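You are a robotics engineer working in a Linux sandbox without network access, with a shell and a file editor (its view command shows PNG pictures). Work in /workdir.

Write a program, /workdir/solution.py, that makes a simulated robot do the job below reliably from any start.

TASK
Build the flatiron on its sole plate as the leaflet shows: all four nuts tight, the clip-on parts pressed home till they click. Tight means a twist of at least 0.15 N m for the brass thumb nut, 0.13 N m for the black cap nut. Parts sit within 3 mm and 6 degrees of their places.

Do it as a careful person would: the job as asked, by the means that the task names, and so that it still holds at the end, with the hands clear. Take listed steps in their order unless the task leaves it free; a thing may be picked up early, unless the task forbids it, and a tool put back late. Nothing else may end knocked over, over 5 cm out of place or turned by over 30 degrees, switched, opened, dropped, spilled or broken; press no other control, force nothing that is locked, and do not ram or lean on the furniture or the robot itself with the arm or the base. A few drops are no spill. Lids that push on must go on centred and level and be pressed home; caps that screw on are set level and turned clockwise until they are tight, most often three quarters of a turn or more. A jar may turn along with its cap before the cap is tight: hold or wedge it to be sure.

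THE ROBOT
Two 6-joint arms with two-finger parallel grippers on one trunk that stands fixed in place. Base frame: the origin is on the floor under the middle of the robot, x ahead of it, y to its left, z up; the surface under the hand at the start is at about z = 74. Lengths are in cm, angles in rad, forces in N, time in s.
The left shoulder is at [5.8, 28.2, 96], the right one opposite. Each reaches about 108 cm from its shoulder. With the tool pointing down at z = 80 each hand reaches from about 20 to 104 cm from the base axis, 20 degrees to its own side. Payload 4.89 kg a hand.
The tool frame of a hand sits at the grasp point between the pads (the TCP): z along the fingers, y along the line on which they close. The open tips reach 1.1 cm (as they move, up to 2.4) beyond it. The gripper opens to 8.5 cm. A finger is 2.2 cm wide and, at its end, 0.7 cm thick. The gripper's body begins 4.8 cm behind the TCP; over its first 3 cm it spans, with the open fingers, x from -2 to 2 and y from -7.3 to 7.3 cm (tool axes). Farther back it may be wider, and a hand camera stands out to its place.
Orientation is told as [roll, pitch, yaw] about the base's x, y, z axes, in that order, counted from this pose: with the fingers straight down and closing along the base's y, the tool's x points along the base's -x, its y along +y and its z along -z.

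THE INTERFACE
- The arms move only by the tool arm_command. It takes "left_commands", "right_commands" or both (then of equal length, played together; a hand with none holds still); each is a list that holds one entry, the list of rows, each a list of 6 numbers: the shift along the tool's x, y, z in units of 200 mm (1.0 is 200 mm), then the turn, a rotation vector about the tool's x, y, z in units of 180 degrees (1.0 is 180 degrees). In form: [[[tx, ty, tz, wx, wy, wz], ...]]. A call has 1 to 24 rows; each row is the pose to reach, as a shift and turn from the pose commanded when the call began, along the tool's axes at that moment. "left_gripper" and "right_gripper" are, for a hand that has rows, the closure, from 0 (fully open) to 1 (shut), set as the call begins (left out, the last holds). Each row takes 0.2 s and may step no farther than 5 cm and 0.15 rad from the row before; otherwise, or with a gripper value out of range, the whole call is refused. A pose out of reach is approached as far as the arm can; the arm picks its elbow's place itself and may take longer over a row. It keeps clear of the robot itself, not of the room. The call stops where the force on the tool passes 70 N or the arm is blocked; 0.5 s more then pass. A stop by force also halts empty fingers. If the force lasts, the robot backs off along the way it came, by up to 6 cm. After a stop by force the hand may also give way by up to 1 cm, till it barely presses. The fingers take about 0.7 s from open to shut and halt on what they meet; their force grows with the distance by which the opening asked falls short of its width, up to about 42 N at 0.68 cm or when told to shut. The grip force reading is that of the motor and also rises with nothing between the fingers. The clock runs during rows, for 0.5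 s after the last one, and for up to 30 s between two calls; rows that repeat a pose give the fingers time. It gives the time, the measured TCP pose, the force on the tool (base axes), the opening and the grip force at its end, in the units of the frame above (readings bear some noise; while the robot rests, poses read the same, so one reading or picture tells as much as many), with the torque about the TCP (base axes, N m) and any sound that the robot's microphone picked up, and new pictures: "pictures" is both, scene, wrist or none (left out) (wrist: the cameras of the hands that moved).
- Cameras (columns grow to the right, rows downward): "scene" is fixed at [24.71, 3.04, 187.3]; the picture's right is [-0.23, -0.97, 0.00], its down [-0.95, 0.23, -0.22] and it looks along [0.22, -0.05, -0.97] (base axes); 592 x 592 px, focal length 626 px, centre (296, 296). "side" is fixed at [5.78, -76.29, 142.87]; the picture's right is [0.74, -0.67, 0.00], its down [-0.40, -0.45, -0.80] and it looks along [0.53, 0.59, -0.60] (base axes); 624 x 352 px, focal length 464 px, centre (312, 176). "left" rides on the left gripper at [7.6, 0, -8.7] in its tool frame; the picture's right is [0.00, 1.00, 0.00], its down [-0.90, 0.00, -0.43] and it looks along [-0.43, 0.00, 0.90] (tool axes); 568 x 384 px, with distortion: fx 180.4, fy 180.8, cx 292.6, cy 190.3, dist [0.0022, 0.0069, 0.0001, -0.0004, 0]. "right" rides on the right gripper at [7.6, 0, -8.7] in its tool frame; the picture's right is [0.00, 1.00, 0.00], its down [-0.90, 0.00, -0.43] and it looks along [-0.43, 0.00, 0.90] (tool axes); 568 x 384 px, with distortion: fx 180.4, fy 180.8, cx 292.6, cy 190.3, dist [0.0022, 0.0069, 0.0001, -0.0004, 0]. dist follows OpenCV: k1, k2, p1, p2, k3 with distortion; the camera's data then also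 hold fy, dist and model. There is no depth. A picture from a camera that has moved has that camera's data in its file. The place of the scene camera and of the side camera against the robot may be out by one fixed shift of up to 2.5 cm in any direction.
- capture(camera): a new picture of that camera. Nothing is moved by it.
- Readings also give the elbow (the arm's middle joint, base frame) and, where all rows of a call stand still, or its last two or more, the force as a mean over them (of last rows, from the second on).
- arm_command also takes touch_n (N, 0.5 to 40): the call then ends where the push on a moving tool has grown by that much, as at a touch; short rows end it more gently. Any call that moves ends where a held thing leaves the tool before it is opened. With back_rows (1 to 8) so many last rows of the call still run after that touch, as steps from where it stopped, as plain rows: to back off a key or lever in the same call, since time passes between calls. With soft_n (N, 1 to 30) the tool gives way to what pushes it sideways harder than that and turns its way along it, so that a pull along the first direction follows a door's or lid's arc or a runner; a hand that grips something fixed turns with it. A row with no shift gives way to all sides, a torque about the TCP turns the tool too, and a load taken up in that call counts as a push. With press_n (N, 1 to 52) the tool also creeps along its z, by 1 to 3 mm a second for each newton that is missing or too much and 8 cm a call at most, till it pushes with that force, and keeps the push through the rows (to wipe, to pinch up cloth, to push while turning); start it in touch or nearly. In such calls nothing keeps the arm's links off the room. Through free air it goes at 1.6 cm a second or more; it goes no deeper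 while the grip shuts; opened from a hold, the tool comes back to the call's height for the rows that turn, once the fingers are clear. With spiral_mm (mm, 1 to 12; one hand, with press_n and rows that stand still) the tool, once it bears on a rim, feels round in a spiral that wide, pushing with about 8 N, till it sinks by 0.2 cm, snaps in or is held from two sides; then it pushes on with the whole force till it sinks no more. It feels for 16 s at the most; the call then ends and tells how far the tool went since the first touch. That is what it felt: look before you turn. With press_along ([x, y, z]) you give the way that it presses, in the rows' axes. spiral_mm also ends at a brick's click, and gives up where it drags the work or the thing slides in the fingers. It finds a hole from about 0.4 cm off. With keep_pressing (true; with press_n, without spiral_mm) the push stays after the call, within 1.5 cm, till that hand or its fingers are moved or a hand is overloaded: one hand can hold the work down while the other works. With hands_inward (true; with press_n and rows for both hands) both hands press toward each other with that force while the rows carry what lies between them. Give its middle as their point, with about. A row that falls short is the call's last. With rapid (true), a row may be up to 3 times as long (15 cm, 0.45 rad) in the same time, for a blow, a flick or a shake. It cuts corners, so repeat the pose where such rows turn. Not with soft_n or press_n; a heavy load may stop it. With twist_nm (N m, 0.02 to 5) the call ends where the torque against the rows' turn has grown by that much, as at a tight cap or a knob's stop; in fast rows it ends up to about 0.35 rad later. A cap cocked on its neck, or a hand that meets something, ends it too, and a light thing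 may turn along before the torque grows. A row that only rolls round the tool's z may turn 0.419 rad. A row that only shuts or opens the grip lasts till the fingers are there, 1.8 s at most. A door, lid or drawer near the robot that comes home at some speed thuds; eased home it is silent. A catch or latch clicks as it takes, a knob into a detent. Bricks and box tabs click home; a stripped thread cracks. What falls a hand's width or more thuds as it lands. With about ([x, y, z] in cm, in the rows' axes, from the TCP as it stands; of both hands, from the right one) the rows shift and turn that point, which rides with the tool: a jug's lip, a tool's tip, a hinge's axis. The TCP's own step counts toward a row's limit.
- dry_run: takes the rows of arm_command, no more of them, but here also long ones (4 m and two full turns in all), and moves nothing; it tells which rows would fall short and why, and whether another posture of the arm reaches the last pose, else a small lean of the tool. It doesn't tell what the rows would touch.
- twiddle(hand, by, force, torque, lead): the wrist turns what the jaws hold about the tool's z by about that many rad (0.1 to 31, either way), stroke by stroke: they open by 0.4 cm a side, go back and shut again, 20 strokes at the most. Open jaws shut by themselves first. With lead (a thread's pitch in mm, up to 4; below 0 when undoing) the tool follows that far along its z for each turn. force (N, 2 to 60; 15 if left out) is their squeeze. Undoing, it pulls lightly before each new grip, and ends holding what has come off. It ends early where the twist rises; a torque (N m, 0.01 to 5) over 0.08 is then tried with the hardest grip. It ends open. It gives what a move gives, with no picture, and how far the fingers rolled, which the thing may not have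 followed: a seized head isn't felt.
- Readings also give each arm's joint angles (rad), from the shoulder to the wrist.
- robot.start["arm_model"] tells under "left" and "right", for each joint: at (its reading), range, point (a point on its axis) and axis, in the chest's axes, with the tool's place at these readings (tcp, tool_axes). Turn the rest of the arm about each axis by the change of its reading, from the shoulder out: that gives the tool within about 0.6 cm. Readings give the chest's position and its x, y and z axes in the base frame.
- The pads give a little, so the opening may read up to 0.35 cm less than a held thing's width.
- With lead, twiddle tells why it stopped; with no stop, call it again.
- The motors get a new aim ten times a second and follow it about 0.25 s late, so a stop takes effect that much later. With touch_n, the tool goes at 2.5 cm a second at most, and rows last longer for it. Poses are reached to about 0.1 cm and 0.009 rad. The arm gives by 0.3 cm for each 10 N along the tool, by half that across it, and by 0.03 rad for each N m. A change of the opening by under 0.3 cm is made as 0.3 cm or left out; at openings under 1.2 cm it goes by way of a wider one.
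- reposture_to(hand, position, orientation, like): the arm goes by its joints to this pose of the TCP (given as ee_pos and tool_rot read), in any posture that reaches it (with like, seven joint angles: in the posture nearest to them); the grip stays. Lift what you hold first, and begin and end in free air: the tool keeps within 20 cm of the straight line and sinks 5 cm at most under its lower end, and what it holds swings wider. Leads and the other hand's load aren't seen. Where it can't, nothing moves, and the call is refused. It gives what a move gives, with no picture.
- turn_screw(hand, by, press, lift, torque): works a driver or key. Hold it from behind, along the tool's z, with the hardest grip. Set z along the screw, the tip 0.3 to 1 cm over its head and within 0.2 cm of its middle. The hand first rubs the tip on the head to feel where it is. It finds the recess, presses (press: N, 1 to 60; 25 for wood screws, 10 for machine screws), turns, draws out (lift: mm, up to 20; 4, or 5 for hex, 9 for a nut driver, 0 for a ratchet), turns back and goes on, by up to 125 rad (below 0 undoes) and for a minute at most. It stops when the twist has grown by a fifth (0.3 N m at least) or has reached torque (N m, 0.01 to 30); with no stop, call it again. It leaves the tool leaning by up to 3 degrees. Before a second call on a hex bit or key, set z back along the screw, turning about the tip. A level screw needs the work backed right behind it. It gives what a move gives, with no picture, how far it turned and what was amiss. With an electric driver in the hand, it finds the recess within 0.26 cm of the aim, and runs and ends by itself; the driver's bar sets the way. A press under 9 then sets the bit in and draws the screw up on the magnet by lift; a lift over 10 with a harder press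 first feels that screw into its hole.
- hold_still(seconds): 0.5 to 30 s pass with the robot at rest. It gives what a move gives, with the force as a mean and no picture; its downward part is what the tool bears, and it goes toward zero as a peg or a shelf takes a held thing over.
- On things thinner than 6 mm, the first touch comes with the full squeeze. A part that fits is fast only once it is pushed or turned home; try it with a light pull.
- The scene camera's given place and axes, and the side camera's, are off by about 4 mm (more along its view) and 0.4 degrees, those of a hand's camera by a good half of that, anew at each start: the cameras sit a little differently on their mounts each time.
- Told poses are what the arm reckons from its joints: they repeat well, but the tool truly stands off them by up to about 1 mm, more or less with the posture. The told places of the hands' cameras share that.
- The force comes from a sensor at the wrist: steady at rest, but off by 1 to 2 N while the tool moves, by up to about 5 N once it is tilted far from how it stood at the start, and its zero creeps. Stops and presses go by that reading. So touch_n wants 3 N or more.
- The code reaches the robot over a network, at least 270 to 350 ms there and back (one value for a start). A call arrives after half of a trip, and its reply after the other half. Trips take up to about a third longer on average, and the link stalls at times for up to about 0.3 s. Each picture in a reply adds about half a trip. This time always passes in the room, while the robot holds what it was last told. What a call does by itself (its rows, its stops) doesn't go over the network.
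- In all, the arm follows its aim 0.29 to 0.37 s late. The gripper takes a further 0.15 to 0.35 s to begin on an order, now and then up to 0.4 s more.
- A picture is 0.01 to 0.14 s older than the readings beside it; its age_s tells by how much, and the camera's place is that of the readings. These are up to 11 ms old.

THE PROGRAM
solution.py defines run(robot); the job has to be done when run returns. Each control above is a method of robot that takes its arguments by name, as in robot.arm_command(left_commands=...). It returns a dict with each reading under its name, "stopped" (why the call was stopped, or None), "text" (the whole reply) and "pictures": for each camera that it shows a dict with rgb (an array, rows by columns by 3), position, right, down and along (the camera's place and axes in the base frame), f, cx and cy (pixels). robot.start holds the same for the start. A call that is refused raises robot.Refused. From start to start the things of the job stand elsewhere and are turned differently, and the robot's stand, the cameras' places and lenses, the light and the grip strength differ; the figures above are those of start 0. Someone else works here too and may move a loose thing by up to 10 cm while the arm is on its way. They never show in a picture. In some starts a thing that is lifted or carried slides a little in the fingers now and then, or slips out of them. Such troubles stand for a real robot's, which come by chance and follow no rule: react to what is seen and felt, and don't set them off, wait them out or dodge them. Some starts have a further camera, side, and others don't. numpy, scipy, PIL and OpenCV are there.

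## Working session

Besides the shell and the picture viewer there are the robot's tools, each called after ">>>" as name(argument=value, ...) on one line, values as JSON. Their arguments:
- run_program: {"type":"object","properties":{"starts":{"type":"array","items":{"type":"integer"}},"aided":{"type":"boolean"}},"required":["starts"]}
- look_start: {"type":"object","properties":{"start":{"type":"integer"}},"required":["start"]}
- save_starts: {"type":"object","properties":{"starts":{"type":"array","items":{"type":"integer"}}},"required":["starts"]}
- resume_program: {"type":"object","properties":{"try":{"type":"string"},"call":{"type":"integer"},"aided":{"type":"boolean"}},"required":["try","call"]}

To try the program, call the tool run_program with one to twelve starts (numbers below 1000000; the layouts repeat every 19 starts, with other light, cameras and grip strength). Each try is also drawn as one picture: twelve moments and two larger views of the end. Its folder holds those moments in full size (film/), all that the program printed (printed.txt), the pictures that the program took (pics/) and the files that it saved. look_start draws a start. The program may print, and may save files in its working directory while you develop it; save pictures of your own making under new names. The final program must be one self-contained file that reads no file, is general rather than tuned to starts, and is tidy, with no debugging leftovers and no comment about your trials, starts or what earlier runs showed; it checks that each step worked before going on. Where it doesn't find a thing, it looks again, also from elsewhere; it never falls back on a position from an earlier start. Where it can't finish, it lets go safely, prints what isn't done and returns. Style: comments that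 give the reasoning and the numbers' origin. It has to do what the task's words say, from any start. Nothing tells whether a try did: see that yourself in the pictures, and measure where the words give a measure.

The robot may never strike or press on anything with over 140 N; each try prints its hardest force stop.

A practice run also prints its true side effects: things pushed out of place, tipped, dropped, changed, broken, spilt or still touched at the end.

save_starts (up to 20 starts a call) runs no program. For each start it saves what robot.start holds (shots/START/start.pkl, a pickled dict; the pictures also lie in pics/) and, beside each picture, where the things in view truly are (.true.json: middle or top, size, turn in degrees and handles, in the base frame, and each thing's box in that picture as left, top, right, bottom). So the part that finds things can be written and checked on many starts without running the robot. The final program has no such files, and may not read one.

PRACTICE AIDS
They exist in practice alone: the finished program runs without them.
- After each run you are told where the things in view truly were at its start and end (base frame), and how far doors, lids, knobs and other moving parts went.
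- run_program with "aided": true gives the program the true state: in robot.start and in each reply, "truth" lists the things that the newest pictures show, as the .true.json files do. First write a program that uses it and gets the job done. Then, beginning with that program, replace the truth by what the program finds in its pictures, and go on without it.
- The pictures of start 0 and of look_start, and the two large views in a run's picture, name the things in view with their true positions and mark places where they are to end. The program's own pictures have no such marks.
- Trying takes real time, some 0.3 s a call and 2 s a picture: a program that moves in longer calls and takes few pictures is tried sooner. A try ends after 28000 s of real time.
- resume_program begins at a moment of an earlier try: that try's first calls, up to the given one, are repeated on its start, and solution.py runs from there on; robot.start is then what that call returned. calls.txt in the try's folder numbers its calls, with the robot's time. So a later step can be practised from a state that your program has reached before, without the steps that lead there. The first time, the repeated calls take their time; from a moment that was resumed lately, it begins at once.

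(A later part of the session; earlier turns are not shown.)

```bash
cd /workdir; ls; wc -l src/*.py; cat src/i_task.py
```

```text
X18.pkl
__pycache__
build.py
calib2.py
calib3.py
calib_dims.py
cl.pkl
cl2.pkl
collector.py
data.py
dev.py
dims.py
dryR.pkl
dv.py
e1.py
e2.py
gt.pkl
head.txt
lg.sh
mk.sh
mock.py
mot.py
ov.py
pics
runs
shots
show.py
soleT.pkl
solution.py
src
src_018
src_020
src_021
start0
stats.py
sub.py
sv.pkl
sv2.pkl
t1.py
t10.py
t11.py
t12.py
t13.py
t14.py
t15.py
t16.py
t17.py
t18.py
t19.py
t2.py
t20.py
t21.py
t22.py
t23.py
t24.py
t25.py
t26.py
t27.py
t28.py
t3.py
t30.py
t31.py
t32.py
t33.py
t34.py
t35.py
t36.py
t37.py
t38.py
t4.py
t40.py
t41.py
t42.py
t43.py
t44.py
t45.py
t46.py
t5.py
t6.py
t7.py
t8.py
t9.py
up.py
v
why.py
   185 src/a_geo.py
   159 src/b_parts.py
   257 src/c_view.py
   368 src/d_find.py
   295 src/e_arm.py
   199 src/f_bench.py
   251 src/g_plan.py
   131 src/h_hands.py
   301 src/i_task.py
  2146 total


# ----------------------------------------------------------------------------
# The leaflet's steps
# ----------------------------------------------------------------------------

class Step:
    """A part and its seat on the iron.

    parent:  the part that shows best where the seat is, and is therefore measured first
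    engaged: the part has found its way in once it is no higher than this above its seat
    clips:   whether it has to be pressed home
    twist:   the torque at which a nut counts as tight
    """

    def __init__(self, kind, seat, parent, engaged, clips=False, twist=0.0):
        self.kind, self.seat, self.parent, self.engaged = kind, pose(seat), parent, engaged
        self.clips, self.twist = clips, twist
        self.done = False
        self.brought = False  # whether the part has been over its seat, so that it may have stayed there


def leaflet_steps():
    """The seats' heights are the sums of the parts' thicknesses. A clip begins to bear 0.3 to 0.4 cm above its
    seat and a nut meets its thread at 0.5 cm, whereas a part that has missed stands at 0.6 cm or more."""
    return [
        Step(HEATER, (0, 0, 0), SOLE, 0.7),
        Step(INSULATOR, (0, 0, 0.4), SOLE, 0.7),
        Step(PRESSURE_PLATE, (0, 0, 0.8), SOLE, 0.4),
        Step(BRASS_NUT, (STUD, 0, 1.4), SOLE, 0.7, twist=0.15),
        Step(BRASS_NUT, (-STUD, 0, 1.4), SOLE, 0.7, twist=0.15),
        Step(TERMINAL, (-6.6, 0, 1.4), SOLE, 0.35, clips=True),
        Step(FUSE, (-2.0, -2.15, 1.84), SOLE, 0.6, clips=True),
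        Step(THERMOSTAT, (0, 0, 1.4), SOLE, 0.35, clips=True),
        Step(COVER, (0, 0, 0), SOLE, 0.3),
        Step(DECK, (0, 0, 3.5), COVER, 0.3),
        Step(CAP_NUT, (STUD, 0, 4.2), DECK, 0.7, twist=0.13),
        Step(CAP_NUT, (-STUD, 0, 4.2), DECK, 0.7, twist=0.13),
        Step(DIAL, (0, 0, 4.2), DECK, 0.55, clips=True),
        Step(HANDLE, (0, 0, 4.2), DECK, 0.45, clips=True),
        Step(LAMP, (6.52, 0, 9.67), HANDLE, 0.55, clips=True),
        Step(HEEL_REST, (-8.57, 0, 4.95), HANDLE, 0.7, clips=True),
        Step(CORD_GUARD, (-6.63, 0, 9.67), HANDLE, 0.55, clips=True),
    ]


class Job:
    ATTEMPTS = 6

    def __init__(self, robot):
        self.bench = Bench(robot)
        self.steps = leaflet_steps()

    def parent(self, step):
        return next(thing for thing in self.bench.built if thing.kind is step.parent)

    def seat(self, step):
        parent_seat = next((other.seat for other in self.steps if other.kind is step.parent), np.eye(4))
        return self.parent(step).T @ inv(parent_seat) @ step.seat

    def fetch(self, step):
        """Brings the step's part into a hand in a way that it can be fitted; gives that hand's plan."""
        for _ in range(6):
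            things = [thing for thing in self.bench.loose if thing.kind is step.kind]
            if not things:
                raise Trouble(f'the {step.kind.name} is not to be seen')
            plan = self.take(step, max(things, key=lambda thing: thing.score + 0.3 * thing.T[2, 2]))
            if plan:
                return plan
        raise Trouble(f'the {step.kind.name} does not stay upright')

    def take(self, step, thing):
        """Takes the part and gives the plan for fitting it, or else frees it or turns it over and gives None."""
        bench = self.bench
        arms = bench.arms_for(thing.centre)
        bench.inspect(arms[0], thing)
        if any(set_aside(bench, other) for other in bench.loose if other.lies_on(thing)):
            return None
        plan = plan_next(arms, bench.ground(thing), thing, self.seat(step))
        if plan and plan.arm is not arms[0]:
            # The arms' own reckonings differ by a few mm, so each goes by its own camera.
            bench.inspect(plan.arm, thing)
            plan = plan_next(arms[::-1], bench.ground(thing), thing, self.seat(step))
        if not plan:
            neighbours = sorted((other for other in bench.loose if other is not thing), key=thing.distance)
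            if not any(set_aside(bench, other) for other in neighbours if thing.distance(other) < 5):
                raise Trouble(f'there is no way to take the {step.kind.name}')
            return None
        log('plan', plan.arm.side, 'fit' if plan.to_seat else 'hand over' if plan.then else 'relocate', plan.pick.cost, plan.place.cost, 'lean', [round(float(np.arccos(min(1, -s.tool[2, 2]))), 2) for s in (plan.pick, plan.place)])  #DEV
        if plan.to_seat:
            pick(bench, thing, plan)
            return plan
        (hand_over if plan.then else relocate)(bench, thing, plan)
        return plan.then

    def line_up(self, step, plan):
        """Holds the part just above its seat, which is measured with the hand turned as it will work there."""
        bench, arm, parent = self.bench, plan.arm, self.parent(step)
        check_held(arm)
        views = bench.views_of(arm, parent, pose(turn=plan.place.tool[:3, :3]))
        seen = bench.measure(parent, views)
        keep(f'parent_{parent.kind.name}', views, seen, parent.T)  #DEV
        log('parent', parent.kind.name, seen.score, seen.T[:3, 3], (seen.T - parent.T)[:3, 3], heading(seen.T[:, 0]))  #DEV
        # The handle's rounded edges show less clearly than those of the plates.
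        if seen.score < (0.3 if parent.kind is HANDLE else 0.42):
            raise Trouble(f'the {parent.kind.name} is not where it was')
        parent.T = seen.T
        seat = min((self.seat(step) @ twin for twin in step.kind.twins), key=lambda T: gap(T, plan.place.T)[1])
        ground = bench.ground()
        lift = max(ground.overlap(carry(seat, step.kind.shape.cloud), 0.25), 0.6) + 0.8
        step.brought = True
        arm.travel(shifted(seat @ inv(arm.held.T), (lift + 0.5) * EZ), ground)
        check_held(arm)
        arm.settle(shifted(seat @ inv(arm.held.T), lift * EZ))
        return seat

    def lower(self, step, arm, seat):
        """Lowers the part until it touches. If it is still too high, a light push helps it past a chamfer or into
        a funnel, and failing that the hand feels round for the hole."""
        def height():
            return (arm.tool @ arm.held.T - seat)[2, 3]

        arm.touch(shifted(arm.aim, (-0.15 - height()) * EZ), 0.15)
        log('lowered', (arm.tool @ arm.held.T - seat)[:3, 3])  #DEV
        for search in ({}, {'spiral_mm': 3}, {'spiral_mm': 3}, {'spiral_mm': 5}):
            if height() > step.engaged:
                arm.press(11, **search)
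                if step.kind.large:
                    check_held(arm)
                log('spiralled' if search else 'pushed', (arm.tool @ arm.held.T - seat)[:3, 3], arm.force)  #DEV
        if height() > step.engaged:
            raise Trouble(f'the {step.kind.name} does not go in')

    def insert(self, step, plan):
        """Gets the part into its seat. While the hand still has it, a miss needs only a new look at the iron."""
        for attempts_left in (2, 1, 0):
            try:
                seat = self.line_up(step, plan)
                checkpoint(self, 'lined', plan, seat)  #DEV
                self.lower(step, plan.arm, seat)
                return seat
            except Trouble as trouble:
                if not (attempts_left and plan.arm.held):
                    raise
                print(f'{trouble}; lining up again')
                log('TROUBLE in hand', trouble)  #DEV
                plan.arm.rest()
                plan.arm.lift(6)
                self.bench.find_board()
                self.bench.take_turn(plan.arm)

    @staticmethod
    def press_home(arm):
        """Clips take 5 to 45 N; 52 N is the most that the robot presses with."""
        for force in (22, 52, 52):
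            if not arm.clicked:
                arm.press(force)
                log('pressed', force, arm.tool[:3, 3], arm.clicked)  #DEV

    def push_home(self, step, arm, seat):
        """Presses on the part's top with the shut fingers, for a part that sinks deeper than they can follow."""
        top = carry(seat, step.kind.shape.corners)[:, 2].max()
        tool = shifted(levelled_hand(arm.aim), (*seat[:2, 3], top + tip(0)))
        arm.open(0)
        arm.travel(shifted(tool, 1.5 * EZ), self.bench.ground())
        arm.touch(shifted(tool, -0.3 * EZ), 0.15)
        log('top', arm.tool[:3, 3] - tool[:3, 3])  #DEV
        self.press_home(arm)
        arm.lift(4)

    @staticmethod
    def nut_tool(arm, nut, seat):
        """Where the hand turns a nut: the finger tips stay 0.7 cm above its seat, clear of the pockets."""
        return shifted(levelled_hand(arm.aim), (*nut.centre[:2], seat[2, 3] + 0.7 + tip(nut.kind.grips[0].width)))

    @staticmethod
    def tighten(step, arm, tool):
        """Turns a nut down: some six turns at a pitch of 0.8 mm. Tells whether it became tight.

        Half as much torque again as is needed covers the sensor's error, and it has to be met twice running.
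        """
        stops = 0
        for _ in range(9):
            arm.settle(tool)
            arm.call('twiddle', hand=arm.side, by=12.0, lead=0.8, torque=1.5 * step.twist)
            stops = stops + 1 if 'torque asked' in (arm.reply['stopped'] or '') else 0
            if stops == 2:
                return True
        return False

    def look_at_seat(self, step, arm, seat):
        """The part as it shows on or above its seat, and how far it stands out; None if it does not show there.

        The edges of the parts below it lie close by, so it counts as seated unless another pose is clearly better.
        """
        kind = step.kind
        views = self.bench.views_of(arm, Thing(kind, seat), levelled_hand(arm.aim))

        def fitted(height, slack):
            T = fit(kind, shifted(seat, height * EZ), views, slack, (5, 3, 2))
            return Thing(kind, T, agreement(kind, T, views))

        seated = fitted(0, LEVEL)
        other = max((fitted(height, FREE) for height in (0, 0.6, 1.3, 2.1, 3, 4, 5)), key=lambda thing: thing.score)
        seen = other if other.score > max(seated.score + 0.12, 0.3) else seated
        off = carry(inv(seat), seen.centre) - kind.shape.middle
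        axis = 0 if kind is FUSE else 2
        tilt = norm(np.cross(seen.T[:3, axis], seat[:3, axis]))
        keep(f'placed_{kind.name}', views, seen, seat)  #DEV
        log('PLACED', kind.name, seated.score, other.score, off, tilt, 'other', carry(inv(seat), other.centre) - kind.shape.middle)  #DEV
        if seen.score < 0.2 or norm(off[:2]) > 3:
            return None, np.inf
        return seen, max(off[2] + 0.5 * tilt * kind.shape.radius, norm(off[:2]) - 0.3)

    def complete(self, step, seat):
        self.bench.built.append(Thing(step.kind, seat))
        step.done = True
        checkpoint(self, 'placed')  #DEV

    def do(self, step):
        plan = self.fetch(step)
        arm, tight = plan.arm, True
        arm.clicked = False
        seat = self.insert(step, plan)
        if step.clips and step.kind is not FUSE:
            self.press_home(arm)
        if step.twist:
            # The fingers open first, so that the nut levels itself on its thread.
            nut, arm.held = Thing(step.kind, arm.tool @ arm.held.T), None
            arm.open(arm.width + 0.8)
            tight = self.tighten(step, arm, self.nut_tool(arm, nut, seat))
        arm.let_go(plan.place.opening)
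        if step.clips and not arm.clicked:
            self.push_home(step, arm, seat)
        # A click is proof enough; anything else is looked at.
        if not (step.clips and arm.clicked) and not (tight and self.look_at_seat(step, arm, seat)[1] < 0.3):
            raise Trouble(f'the {step.kind.name} is not home')
        self.complete(step, seat)

    def take_up_again(self, step):
        """Finishes a part that has stayed in its seat. One that only lies on the iron counts as loose again."""
        bench, seat = self.bench, self.seat(step)
        arm = bench.arms_for(seat[:3, 3])[0]
        elsewhere = [thing for thing in bench.loose if thing.kind is step.kind and norm(thing.centre - seat[:3, 3]) > 4]
        if sum(thing.score > 0.5 for thing in elsewhere) == sum(s.kind is step.kind and not s.done for s in self.steps):
            return
        bench.take_turn(arm)
        seen, height = self.look_at_seat(step, arm, seat)
        if seen is None:
            return
        bench.loose = [thing for thing in bench.loose if thing.kind is not step.kind or thing in elsewhere]
        if height > step.engaged:
            bench.loose.append(seen)
            return
        arm.clicked, tight = False, True
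        if step.clips:
            self.push_home(step, arm, seat)
        if step.twist:
            tool = self.nut_tool(arm, seen, seat)
            arm.open(step.kind.grips[0].width + 1)
            arm.travel(shifted(tool, 3.5 * EZ), bench.ground())
            tight = not arm.touch(tool) and self.tighten(step, arm, tool)
            arm.let_go(arm.width)
        if not arm.clicked and not (tight and self.look_at_seat(step, arm, seat)[1] < 0.3):
            raise Trouble(f'the {step.kind.name} is not home')
        self.complete(step, seat)

    def start_over(self, step):
        """Finds out afresh where everything is."""
        tidy_up(self.bench)
        self.bench.survey([other.kind for other in self.steps if not other.done])
        if step.brought:
            self.take_up_again(step)
            step.brought = False

    def run(self):
        for step in (step for step in self.steps if not step.done):
            for attempt in range(self.ATTEMPTS):
                try:
                    if attempt or not self.bench.surveys:
                        self.start_over(step)
                        checkpoint(self, 'surveyed')  #DEV
                    if not step.done:
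                        self.do(step)
                    break
                except Trouble as trouble:
                    print(f'{trouble}; starting over with the {step.kind.name}')
                    log('TROUBLE', trouble)  #DEV
            if not step.done:
                break
        self.finish()

    def finish(self):
        for _ in range(3):
            try:
                tidy_up(self.bench)
                break
            except Trouble as trouble:
                print(trouble)
        undone = [step.kind.name for step in self.steps if not step.done]
        print('not fitted: ' + ', '.join(undone) if undone else 'the flatiron is built')
```

```bash
cd /workdir; cat src/e_arm.py
```

```text
# ----------------------------------------------------------------------------
# The arms
# ----------------------------------------------------------------------------

class Trouble(Exception):
    """Something did not go as planned; the step may be tried again."""


DOWN = np.diag([-1.0, 1, -1, 1])  # the tool with its fingers straight down, closing along y
WIDEST = 8.5


def tip(width):
    """How far the finger tips reach beyond the TCP. They swing on links of 5.67 cm (fitted to touches)."""
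    return np.sqrt(5.67 ** 2 - (width / 2 - 0.55) ** 2) - 3.23


@functools.cache
def fingers(width):
    """Pad, finger and linkage of both sides at an opening, in the tool's frame."""
    h, end = width / 2, tip(width)
    link = ((h, end - 3.9), (h + 1.35, end - 3.9), (h + 3.5, end - 4.4), (h / 4 + 6.8, -7), (h / 4 + 6.8, -9.5),
            (0.4, -9.5), (0.4, -4.8))
    side = [box((-1.1, 1.1), (h, h + 0.7), (end - 0.8, end)),
            box((-1.1, 1.1), (h, h + 1.35), (end - 3.9, end - 0.75)),
            np.array([(x, y, z) for y, z in link for x in (-2.1, 2.1)])]
    return Shape(side + [points * (1, -1, 1) for points in side])


# Palm, body, camera, the bracket opposite it and the wrist, each with about half a centimetre to spare.
HAND = Shape([box((-2.3, 2.3), (-4.2, 4.2), (-10, -4.6)), lathe([(4.3, -9.5), (4.3, -18)], sides=12),
              box((3, 10.4), (-3, 3), (-13, -7.8)), box((-6.1, -3), (-2.4, 2.4), (-13.4, -7.9)),
              lathe([(5, -17), (8, -25), (8, -36)], sides=12)])


@functools.cache
def gripper_cloud(width):
    if width != round(width, 1):
        return gripper_cloud(round(width, 1))
    cloud = fingers(width).cloud
    return np.vstack([cloud[cloud[:, 2] > -4], cloud[::5], HAND.corners, HAND.cloud[::12]])


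def levelled_hand(T):
    """The turn of the tool with its fingers straight down that is nearest to T."""
    return turned(z=heading(T[:, 1]) - PI / 2) @ DOWN


def camera_pose(picture):
    axes = np.c_[picture['right'], picture['down'], picture['along']]
    return pose(picture['position'], Rotation.from_matrix(axes).as_matrix())


class Chain:
    """The kinematics of one arm, to choose among poses before moving."""

    REAL = [0, 1, 3, 4, 5, 6]  # the third of the seven joints that are told does not move

    def __init__(self, model, chest):
        self.home = np.array(model['at'])[self.REAL]
        self.lowest, self.highest = np.array(model['range'])[self.REAL].T
        # Folded any farther at the elbow or the wrist, the arm would meet itself (found with dry_run).
        self.highest[2:4] = np.minimum(self.highest[2:4], (2.76, 4.65))
        self.points = np.array(model['point'])[self.REAL] + chest
        self.axes = unit(np.array(model['axis'])[self.REAL])
        turn = Rotation.from_matrix(np.transpose(model['tool_axes'])).as_matrix()
        self.tool = pose(np.add(model['tcp'], chest), turn)
        self.blocked = []  # poses of which the arm has fallen short

    def forward(self, joints):
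        """The tool's pose, and each joint's axis and a point on it."""
        R, t, axes, points = np.eye(3), np.zeros(3), [], []
        for angle, axis, point in zip(joints - self.home, self.axes, self.points):
            axes.append(R @ axis)
            points.append(R @ point + t)
            R = R @ cv2.Rodrigues(angle * axis)[0]
            t = points[-1] - R @ point
        return pose(t, R) @ self.tool, np.array(axes), np.array(points)

    def cramped(self, T, wrist):
        """Whether the hand or its two wrist joints come too near the robot. The distances are from dry_run."""
        points = np.array([T[:3, 3], carry(T, (0, 0, -24.2)), wrist])
        parked_shoulder = (17, -34 * np.sign(self.points[0, 1]))
        return ((norm(points[:, :2] - parked_shoulder, axis=1) < 19).any()
                or (norm(points[:, :2] - self.points[0, :2], axis=1) < (27.5, 16, 16)).any()
                or (points[:, 0] + 0.6 * np.maximum(points[:, 2] - 96, 0) < 22.5).any()
                or any((np.array(gap(T, other)) < (4, 0.5)).all() for other in self.blocked))

    def solve(self, goal, spare=0.15):
        """Joint angles for a pose, in the posture that the arm starts in, or None if that is near a limit."""
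        joints = self.home.copy()
        for _ in range(30):
            T, axes, points = self.forward(joints)
            miss = np.r_[goal[:3, 3] - T[:3, 3], 30 * np.cross(T[:3, 2], goal[:3, 2])]
            if norm(miss) < 0.02:
                break
            swing = axes - np.outer(axes @ T[:3, 2], T[:3, 2])
            J = np.c_[np.cross(axes, T[:3, 3] - points), 30 * swing].T[:, :5]
            step = np.linalg.solve(J.T @ J + np.eye(5), J.T @ miss)
            joints[:5] += step / max(1, np.abs(step).max() / 0.4)
        else:
            return None
        joints[5] = wrapped(joints[5] + np.sign(axes[5] @ T[:3, 2]) * heading(T[:3, :3].T @ goal[:3, 0]))
        within = (joints > self.lowest + spare) & (joints < self.highest - spare)
        # With the elbow or the wrist nearly straight, small moves of the tool need large ones of the joints.
        bent = joints[2] > 0.35 and np.sin(joints[4]) > 0.4
        return joints if within.all() and bent and not self.cramped(goal, points[4]) else None


class Arm:
    def __init__(self, robot, side):
        self.robot, self.side = robot, side
        self.sign = 1 if side == 'left' else -1
        self.chain = Chain(robot.start['arm_model'][side], robot.start['chest position'])
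        self.read(robot.start)
        self.aim = self.tool
        self.mount = inv(self.tool) @ camera_pose(robot.start['pictures'][side])
        self.calibrated = False
        self.held = None  # a Thing whose pose is given in the tool's frame
        self.held_width = 0.0
        self.origin = None  # where the held thing lay, in the board's frame
        self.clicks = 0  # clips heard to snap in, less those heard to pop out
        self.misses = []  # the tool's poses at which taking a part went wrong
        self.parking = pose((40, 66 * self.sign, 106)) @ DOWN  # beyond the end of the board

    def read(self, reply):
        self.reply = reply
        turn = Rotation.from_euler('xyz', reply[f'{self.side}_tool_rot']).as_matrix()
        self.tool = pose(reply[f'{self.side}_ee_pos'], turn) @ DOWN
        self.width = reply[f'{self.side}_gripper_width']
        self.force = np.array(reply[f'{self.side}_wrist_force'])

    def call(self, control, **arguments):
        try:
            self.read(getattr(self.robot, control)(**arguments))
        except self.robot.Refused as refusal:
            raise Trouble(f'{control} was refused: {refusal}') from refusal
        self.aim = self.tool
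        heard = self.reply.get('heard') or ''
        self.clicks += heard.count('snap') + heard.count('click') - heard.count('pop')
        if self.held and self.width < self.held_width - 0.7:
            name, self.held = self.held.kind.name, None
            raise Trouble(f'the {name} slipped out of the fingers')

    def rows(self, poses):
        return {f'{self.side}_commands': [[[*(D[:3, 3] / 20), *(rotvec(D) / PI)] for D in inv(self.aim) @ poses]]}

    def send(self, poses, **options):
        """One call. The aim is carried on, as the reading lags it by the drives' play, unless the call cut it short."""
        self.call('arm_command', **self.rows(poses), **options)
        if not self.reply['stopped'] and 'press_n' not in options:
            self.aim = poses[-1]

    def follow(self, poses, **options):
        """Goes through poses in free air."""
        while poses:
            # A call takes 24 rows, and its rotation vectors must stay well below half a turn.
            count = next((k + 1 for k, T in enumerate(poses[:24]) if gap(self.aim, T)[1] > 1.7), 24)
            self.send(poses[:count], **options)
            poses = poses[count:]
            if self.reply['stopped']:
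                raise Trouble(f'the {self.side} arm was stopped: {self.reply["stopped"]}')
        if gap(self.tool, self.aim)[0] > 1.5:
            self.chain.blocked.append(self.aim)
            self.aim = self.tool
            raise Trouble(f'the {self.side} arm fell short')

    @staticmethod
    def line(A, B, step=4.0):
        distance, angle = gap(A, B)
        count = int(max(distance / step, angle / 0.12)) + 1
        return [between(A, B, (k + 1) / count) for k in range(count)]

    def move(self, goal, step=4.0):
        self.follow(self.line(self.aim, goal, step) + [goal])

    def settle(self, goal):
        """Goes to a pose nearby and makes up for the half millimetre of play in the drives."""
        self.move(goal, 1.0)
        for _ in range(2):
            if gap(self.tool, goal)[0] > 0.025:
                self.send([shifted(self.aim, goal[:3, 3] - self.tool[:3, 3])])

    def touch(self, goal, step=0.4, force=5.0):
        """Goes slowly toward a pose; tells whether it met something on the way."""
        self.send(self.line(self.aim, goal, max(step, gap(self.aim, goal)[0] / 23)), touch_n=force)
        return bool(self.reply['stopped'])

    def press(self, force, **options):
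        """Pushes straight down, whichever way the hand leans, and eases off again.

        Stretched out over the board, the arm gives by 0.04 cm for each newton upward and by half that
        sideways, so its aim ends that far from the tool. In a hard push the sideways force comes from the
        arm's bending and ends with it; making up for it would lever the part.
        """
        self.send([self.aim] * 15, press_n=force, press_along=list(-self.aim[2, :3]), **options)
        if not self.reply['stopped']:
            sideways = 0.02 if force < 20 else 0
            self.aim = shifted(self.tool, -self.force * (sideways, sideways, 0.042))
            self.send([self.tool] * 2)

    def open(self, width):
        self.send([self.aim], **{f'{self.side}_gripper': float(np.clip(1 - width / WIDEST, 0, 1))})

    def close_on(self, width):
        """Shuts the fingers with their full force; tells whether they met something of that width."""
        self.open(max(width - 1.2, 0))
        self.held_width = self.width
        return abs(self.width - width) < 0.45

    def lift(self, height):
        """Straight up, gently at first."""
        self.follow([shifted(self.aim, z * EZ) for z in (0.2, 0.5, *range(1, height + 1), height)])

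    def let_go(self, opening):
        self.held = None
        self.open(opening)
        self.lift(5)
        self.rest()

    def rest(self, **options):
        """Waits till the hand stands still. If it is farther from its aim than by play, contact has shifted that."""
        for _ in range(3):
            before = self.tool
            self.send([self.aim], **options)
            if (np.array(gap(self.tool, self.aim)) < (0.13, 0.012)).all():
                return
            log('resync', (self.tool - self.aim)[:3, 3], gap(self.tool, self.aim)[1], 'moved', gap(before, self.tool)[0])  #DEV
            if gap(before, self.tool)[0] < 0.06:
                break
        self.aim = self.tool

    @property
    def parked(self):
        return gap(self.aim, self.parking)[0] < 1

    @property
    def cloud(self):
        """Points on the hand and on what it holds."""
        return np.vstack([gripper_cloud(self.width)] + ([self.held.cloud] if self.held else []))

    def route(self, goal, ground):
        """Poses high enough to pass over everything, from above the hand to above the goal.

        The hand turns as the joints would, so that no limit is crossed. It goes in a straight line unless
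        that leads out of reach; then it swings round on the joints' arc.
        """
        start, end = self.chain.solve(self.aim, -0.1), self.chain.solve(goal, 0.03)
        if end is None:
            raise Trouble(f'a pose is out of the {self.side} arm\'s reach')
        if start is None:
            start = np.array(self.reply[f'{self.side}_joint angles'])[Chain.REAL]
        count = int(gap(self.aim, goal)[0] / 4 + np.abs(end - start).sum() / 0.06) + 2
        arc = [self.chain.forward(joints)[0] for joints in np.linspace(start, end, count)]
        arc[0], arc[-1] = self.aim, goal
        line = [pose(at, T[:3, :3]) for at, T in zip(np.linspace(self.aim[:3, 3], goal[:3, 3], count), arc)]
        cloud, options = self.cloud[::4], []
        for path in (line, arc):
            top = max(T[2, 3] + ground.headroom(carry(T, cloud)) for T in path)
            heights = np.linspace(max(top, self.aim[2, 3]), max(top, goal[2, 3]), count)
            path = [shifted(T, (z - T[2, 3]) * EZ) for T, z in zip(path, heights)]
            options.append((np.mean([self.chain.solve(T, 0) is None for T in path[::3]]), path))
            if not options[-1][0]:
                break
        return min(options, key=lambda option: option[0])[1]

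    def travel(self, goal, ground):
        """Straight up as far as needed, across, and straight down to the goal."""
        path = self.route(goal, ground)
        # Rows may be 5 cm and 0.15 rad long, three times that when rapid, which is for an empty hand.
        limits = np.array((4.8, 0.125) if self.held else (10, 0.36))
        across = path[:1]
        for T, following in zip(path[1:], path[2:]):
            if (gap(across[-1], following) > limits).any():
                across.append(T)
        # The arm follows late and would cut the corners, so it dwells on them.
        up = self.line(self.aim, path[0]) + [path[0]] if path[0][2, 3] > self.aim[2, 3] + 0.1 else []
        down = [path[-1]] + self.line(path[-1], goal) if path[-1][2, 3] > goal[2, 3] + 0.1 else []
        self.follow(up + across[1:] + [path[-1]] + down + [goal], rapid=not self.held)

    def look(self, past_load=True):
        """A picture from the hand, once it has come to rest."""
        self.rest(pictures='wrist')
        screens = [(fingers(round(self.width, 1)), self.tool)]
        if self.held and past_load:
            screens.append((self.held.kind.shape, self.tool @ self.held.T))
        view = View(self.reply['pictures'][self.side], self.tool @ self.mount, screens)
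        view.tool = self.tool
        return view

    def facing(self, point, turn, distance, aside=0.0, ahead=0.0):
        """The tool's pose from which a point shows that far off, in the middle of what the fingers leave free."""
        return pose(point) @ turn @ pose(-self.mount[:3, 3] - distance * np.array([-0.12 - ahead, aside, 1]))
```

```bash
cd /workdir; cat src/h_hands.py src/f_bench.py
```

```text
# ----------------------------------------------------------------------------
# Taking parts, turning them over and putting them down
# ----------------------------------------------------------------------------

def pick(bench, thing, plan):
    arm, station, kind, grasp = plan.arm, plan.pick, thing.kind, plan.pick.grasp
    bench.take_turn(arm)
    arm.open(station.opening)
    arm.travel(station.tool @ pose(-3.5 * EZ), bench.ground())
    # The part may have been moved while the arm was on its way.
    view = arm.look()
    seen = fit(kind, thing.T, [view], LEVEL, (4, 2))
    score = agreement(kind, seen, [view])
    keep(f'hover_{kind.name}', [view], Thing(kind, seen, score), thing.T)  #DEV
    log('hover', kind.name, score, (seen - thing.T)[:3, 3])  #DEV
    if score < 0.38 * thing.score or gap(seen, thing.T)[0] > 0.4:
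        raise Trouble(f'the {kind.name} has moved')
    arm.misses.append(station.tool)
    if arm.touch(station.tool) and gap(arm.tool, station.tool)[0] > 0.25:
        raise Trouble(f'the fingers met something beside the {kind.name}')
    if not arm.close_on(grasp.width):
        raise Trouble(f'the fingers missed the {kind.name}')
    arm.misses.pop()
    # The pads centre the part and line it up; only along them does it keep the place that was seen.
    miss = carry(inv(arm.tool) @ station.T, grasp.grip.middle) - carry(inv(grasp.T), grasp.grip.middle)
    arm.held = Thing(kind, shifted(inv(grasp.T), miss * (1, 0, 1)), thing.score)
    arm.origin = inv(bench.board) @ station.T
    bench.loose.remove(thing)
    arm.lift(4)


def check_held(arm):
    """Parts may slide in the fingers, downward and about the line of the grip; the picture tells how far."""
    held, view = arm.held, arm.look(past_load=False)
    kind, T, axes = held.kind, arm.tool @ held.T, arm.tool[:3, :3]
    pads = carry(arm.tool, (0, 0, tip(arm.width) - 0.5))
    slack = (0.02, 0.15, 0.02, 0.3, 0.03, 0.3) if kind.large else (0.01, 0.03, 0.01, 0.04, 0.02, 0.3)
    options = []
    for pitch, drop in itertools.product((0, 0.1, -0.1, 0.2, -0.2, 0.35, -0.35), (0, 0.3)):
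        start = shifted(nudged(T, pads, axes, np.array([0, pitch, 0, 0, 0, 0])), -drop * EZ)
        seen = fit(kind, start, [view], slack, (4, 3, 2), axes)
        distance, angle = gap(T, seen)
        score = agreement(kind, seen, [view])
        options.append((score - 0.1 * distance - (0.1 if kind.large else 0.5) * angle, score, seen))
    _, score, seen = max(options, key=lambda option: option[0])
    keep(f'held_{kind.name}', [view], Thing(kind, seen, score), T)  #DEV
    log('held', kind.name, agreement(kind, T, [view]), score, 'shift', carry(inv(arm.tool) @ seen, carry(inv(T), pads)) - carry(inv(arm.tool), pads), 'turn', rotvec(inv(arm.tool) @ seen @ inv(held.T)))  #DEV
    if score < 0.15:
        raise Trouble(f'the {kind.name} sits askew in the fingers')
    held.T = inv(arm.tool) @ seen


def put_down(bench, arm, station):
    held = arm.held
    goal = station.T @ inv(held.T)
    if arm.chain.solve(shifted(goal, 2 * EZ), 0.06) is None:
        goal = station.tool
    arm.travel(shifted(goal, 2 * EZ), bench.ground())
    arm.touch(shifted(goal, -0.05 * EZ), 0.15)
    resting = bench.ground().settle(held.kind.shape, levelled(held.kind, goal @ held.T), tips=())
    bench.loose.append(Thing(held.kind, resting, held.score))
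    arm.let_go(station.opening)


def relocate(bench, thing, plan):
    pick(bench, thing, plan)
    check_held(plan.arm)
    put_down(bench, plan.arm, plan.place)


def set_aside(bench, thing):
    """Moves a part that is in another one's way; tells whether there was a way to."""
    for arm in bench.arms_for(thing.centre):
        bench.inspect(arm, thing)
        plan = plan_clear(arm, bench.ground(thing), thing, away=10)
        if plan:
            relocate(bench, thing, plan)
            return True
    return False


def hand_over(bench, thing, given):
    taken = given.then
    giver, taker, meeting = given.arm, taken.arm, given.place.T
    pick(bench, thing, given)
    ground = bench.ground()
    check_held(giver)
    giver.travel(meeting @ inv(giver.held.T), ground)
    check_held(giver)
    giver.settle(meeting @ inv(giver.held.T))
    taker.open(taken.pick.opening + 1)
    taker.travel(taken.pick.tool @ pose(-10 * EZ), ground)
    taker.move(taken.pick.tool @ pose(-4 * EZ))
    # The two arms' own reckonings differ by a few mm, so the second hand goes by what it sees.
    view = taker.look().behind([(fingers(round(giver.width, 1)), giver.tool)])
    seen = fit(thing.kind, giver.tool @ giver.held.T, [view], (0.02,) * 3 + (0.2,) * 3, (5, 3, 2))
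    keep('meeting', [view], Thing(thing.kind, seen, agreement(thing.kind, seen, [view])), meeting)  #DEV
    log('meeting', agreement(thing.kind, seen, [view]), (seen - meeting)[:3, 3], rotvec(inv(meeting) @ seen))  #DEV
    if agreement(thing.kind, seen, [view]) < 0.2:
        raise Trouble(f'the {thing.kind.name} is not where the hands were to meet')
    if taker.touch(seen @ taken.pick.grasp.T) or not taker.close_on(taken.pick.grasp.width):
        raise Trouble(f'the second hand missed the {thing.kind.name}')
    giver.held, taker.held = None, Thing(thing.kind, inv(taken.pick.grasp.T), thing.score)
    taker.origin = giver.origin
    giver.open(given.pick.opening + 0.6)
    giver.move(giver.aim @ pose(-12 * EZ), 2.0)
    bench.park(giver)


def tidy_up(bench):
    """Gets both hands clear and empty. What a hand holds is put down on the board, wherever that is now."""
    for arm in sorted(bench.arms, key=lambda arm: arm.held is not None):
        arm.rest()
        if arm.held:
            arm.lift(5)
        elif not arm.parked:
            arm.open(arm.width + 0.6)
            with contextlib.suppress(Trouble):
                arm.move(arm.aim @ pose(-4 * EZ), 1.0)
            bench.park(arm)
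    for arm in bench.arms:
        if arm.held:
            bench.find_board()
            bench.take_turn(arm)
            station = plan_unload(arm, bench.ground())
            if station is None:
                raise Trouble(f'there is no room to put the {arm.held.kind.name} down')
            put_down(bench, arm, station)
            bench.park(arm)


# ----------------------------------------------------------------------------
# What is known of the bench
# ----------------------------------------------------------------------------

def calibrate(arm, thing, views):
    """Fits the camera's mount and a thing's pose together; the told mount is off by a few mm."""
    stiffness = np.diag(1 / np.square([0.1] * 3 + [1] * 3 + [0.01] * 3 + [0.3] * 3))
    T, moved = thing.T, np.zeros(12)
    for reach, width in ((8, 6), (8, 5), (6, 4), (5, 3), (4, 2), (3, 1.5), (3, 1.2), (3, 1.2)):
        H, g = stiffness.copy(), -stiffness @ moved
        for view in views:
            view.camera = view.tool @ arm.mount
            edges = Edges(thing.kind, T, [view], reach)
            offset, clear = edges.nearest(width)
            weight = clear * edges.length * trust(offset, width) / width
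            J = np.c_[edges.motion(T[:3, 3], np.eye(3)), -edges.motion(view.eye, view.camera[:3, :3])]
            H += J.T @ (J * weight[:, None])
            g += J.T @ (weight * offset)
        step = np.linalg.solve(H, g)
        T = nudged(T, T[:3, 3], np.eye(3), step[:6])
        arm.mount = arm.mount @ pose(step[9:], step[6:9])
        moved += step
    for view in views:
        view.camera = view.tool @ arm.mount
    thing.T = T


class Bench:
    def __init__(self, robot):
        self.left, self.right = self.arms = Arm(robot, 'left'), Arm(robot, 'right')
        self.board = self.leaflet = None
        self.built = []  # the sole plate and what is on it
        self.loose = []
        self.mistakes = []  # things that a close look did not bear out
        self.surveys = 0

    @property
    def iron(self):
        return self.built[0].T

    @property
    def fixed(self):
        return self.built + [Thing(STUDS, self.iron), self.leaflet]

    def ground(self, *without):
        return Ground(self.board, [thing for thing in self.fixed + self.loose if thing not in without])

    def other(self, arm):
        return self.right if arm is self.left else self.left

    def park(self, arm):
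        if not arm.parked and self.board is not None:
            arm.travel(arm.parking, self.ground())

    def take_turn(self, arm):
        self.park(self.other(arm))

    def arms_for(self, point):
        """Both arms, the nearer one first."""
        return self.arms if point[1] > self.board[1, 3] else self.arms[::-1]

    def go_near(self, arm, T, point):
        """Goes to a pose, or as far above it as the things below need. If that is out of reach, the hand is swung
        about a point that it faces, which brings the wrist nearer or farther. Tells whether it got there."""
        ground = self.ground()
        axis = unit(np.cross(EZ, T[:3, 3] - arm.chain.points[0]))
        swings = itertools.product((0, -0.12, 0.12, -0.25, 0.25, -0.4, 0.4), (0, -0.3, 0.3))
        for lean, spin in sorted(swings, key=lambda swing: abs(swing[0]) + 0.5 * abs(swing[1])):
            goal = pose(point, lean * axis) @ turned(z=spin) @ pose(-point) @ T
            goal = shifted(goal, max(0, ground.headroom(carry(goal, arm.cloud))) * EZ)
            if arm.chain.solve(goal) is not None and arm.chain.solve(shifted(goal, 5 * EZ), 0.06) is not None:
                arm.travel(goal, ground)
                return True
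        return False

    def look_at(self, arm, point, poses):
        return [arm.look() for T in poses if self.go_near(arm, T, point)]

    def find_board(self):
        """Looks down from 40 cm, where each camera takes in half of the table, and from farther out if need be.

        A hand that holds something only moves aside, low over the board, where a slip would do no harm.
        """
        for arm in self.arms:
            if arm.held:
                aside = np.r_[self.board[:2, 3] + (-5, 30 * arm.sign), BOARD_TOP + 12]
                self.go_near(arm, pose(aside, arm.aim[:3, :3]), aside)
        views = []
        for x in (66, 48, 80):
            for arm in (arm for arm in self.arms if not arm.held):
                T = pose((x, 26 * arm.sign, 114)) @ DOWN
                arm.move(T) if self.board is None else arm.travel(T, self.ground())
                views.append(arm.look())
            board = find_board(views) if len(views) > 2 else None
            if board is not None:
                keep('overview', views)  #DEV
                self.built = self.built or [Thing(SOLE, board @ SOLE_ON_BOARD)]
                self.place_board(board)
                self.leaflet = Thing(LEAFLET, find_leaflet(views, board))
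                return
        raise Trouble('the board is not to be seen')

    def place_board(self, board):
        """If someone has moved the board, what is on it has gone along."""
        by = board @ SOLE_ON_BOARD @ inv(self.iron)
        for thing in self.built + self.loose * bool(gap(by @ self.iron, self.iron)[0] > 0.7):
            thing.T = by @ thing.T
        self.board = board

    def sweep(self, arm):
        """Four views from 20 cm up that cover the arm's half of the board and the table round it.

        Each survey takes them from other places, so that what was hidden or in shadow shows.
        """
        self.take_turn(arm)
        offset = (0, -3, 3)[self.surveys % 3]
        places = [(x + offset, arm.sign * (y - offset), 19) for x, y in ((-5, 12), (13, 12), (13, 34), (-5, 34))]
        return [arm.look() for place in carry(self.board, places) if self.go_near(arm, pose(place) @ DOWN, place)]

    def find_loose(self, kinds, views):
        self.place_board(fit(BOARD, self.board, views, LEVEL, (6, 4, 2)))
        self.loose = find_all(kinds, views, Ground(self.board, self.built), self.fixed, self.mistakes)
        keep('survey', views, self.board, self.iron, self.leaflet.T, self.loose)  #DEV
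        log('survey', agreement(BOARD, self.board, views), self.board[:2, 3], [(t.kind.name, round(float(t.score), 2)) for t in self.loose])  #DEV

    def calibrate(self, arm):
        """Views the clearest plate on the arm's side with the hand turned and tilted in several ways."""
        self.take_turn(arm)
        plates = [thing for thing in self.loose if thing.kind in (INSULATOR, DECK, PRESSURE_PLATE)]
        if not plates:
            raise Trouble('no plate is to be seen')
        thing = max(plates, key=lambda thing: thing.score + (self.arms_for(thing.centre)[0] is arm))
        ways = ((0, 0.45, 0, 0), (0, 0, 0.45, 0), (0, -0.45, 0, 0), (-1.4, 0, 0, 0.3),
                (-2.4, 0, 0, -0.3), (0, 0, 0, 0), (1.4, 0, 0, -0.3), (2.4, 0, 0, 0.3))
        views = self.look_at(arm, thing.centre, [
            arm.facing(thing.centre, turned(z=-yaw * arm.sign) @ DOWN @ turned(roll, pitch), 17, aside)
            for yaw, roll, pitch, aside in ways])
        views = [view.behind(other.screen for other in self.loose if other is not thing) for view in views]
        keep(f'calib_{arm.side}', views, arm.mount, thing)  #DEV
        told = arm.mount
        calibrate(arm, thing, views)
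        scores = [agreement(thing.kind, thing.T, [view]) for view in views]
        log('calibrated', arm.side, thing.kind.name, (inv(told) @ arm.mount)[:3, 3], rotvec(inv(told) @ arm.mount), np.array(scores))  #DEV
        if len(views) < 6 or sorted(scores)[1] < 0.5 * thing.score:
            arm.mount = told
            raise Trouble(f'the views of the {thing.kind.name} do not agree')
        arm.calibrated = True

    def survey(self, kinds):
        """Finds the board and the loose parts, and at first calibrates the cameras on the way."""
        self.find_board()
        views = {arm: self.sweep(arm) for arm in self.arms}
        self.surveys += 1
        if not all(arm.calibrated for arm in self.arms):
            self.find_loose([kind for kind in kinds if kind.large], sum(views.values(), []))
            for arm in self.arms[::-1]:
                if not arm.calibrated:
                    self.calibrate(arm)
                    for view in views[arm]:
                        view.camera = view.tool @ arm.mount
        self.find_loose(kinds, sum(views.values(), []))

    def inspect(self, arm, thing):
        """Makes sure of a loose part and its pose from three close views, which take in both of its ends."""
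        self.take_turn(arm)
        kind, T = thing.kind, thing.T
        axis = T[:3, 0] if kind.large else T[:3, 2] if abs(T[2, 2]) < 0.7 else EY
        turn = turned(z=wrapped(2 * heading(axis) - PI) / 2) @ DOWN
        views = self.look_at(arm, thing.centre, [arm.facing(thing.centre, turn, 16 if kind.large else 13, aside, ahead)
                                                 for aside, ahead in ((0.65, 0), (0, 0.3), (-0.65, 0))])
        if len(views) < 2:
            raise Trouble(f'the {kind.name} is out of reach')
        loose = [other.screen for other in self.loose if other is not thing]
        charts = Charts(kind, views, self.ground(thing), loose)
        found = identify(charts, thing.centre[:2], loose + [other.screen for other in self.built], T)
        keep(f'inspect_{kind.name}', views, found, T)  #DEV
        log('inspect', kind.name, found.score, 'was', thing.score, 'moved', norm(found.centre - thing.centre), found.centre, 'tilt', np.degrees(np.arccos(found.T[2, 2].clip(-1, 1))))  #DEV
        if found.score < max(0.25, 0.6 * thing.score):
            self.mistakes.append(thing)
            raise Trouble(f'the {kind.name} is not where it was')
        thing.T, thing.score = found.T, max(found.score, 0.9 * thing.score)

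    def views_of(self, arm, thing, turn):
        """Two views of the whole of a part on the iron, from either side, with the hand turned as it works there."""
        distance = max(13, 1.12 * np.ptp(thing.cloud @ turn[:3, 0]))
        top = np.r_[thing.centre[:2], thing.cloud[:, 2].max() - 1]
        views = self.look_at(arm, top, [arm.facing(top, turn, distance, aside) for aside in (0.5, -0.5)])
        if len(views) < 2:
            raise Trouble('the iron is out of reach')
        return views

    def measure(self, thing, views):
        """A part of the iron as the views show it; what was fitted after it may hide it."""
        later = self.built[self.built.index(thing) + 1:]
        views = [view.behind(other.screen for other in later) for view in views]
        T = fit(thing.kind, thing.T, views, FLAT, (5, 3, 2))
        return Thing(thing.kind, T, agreement(thing.kind, T, views))
```

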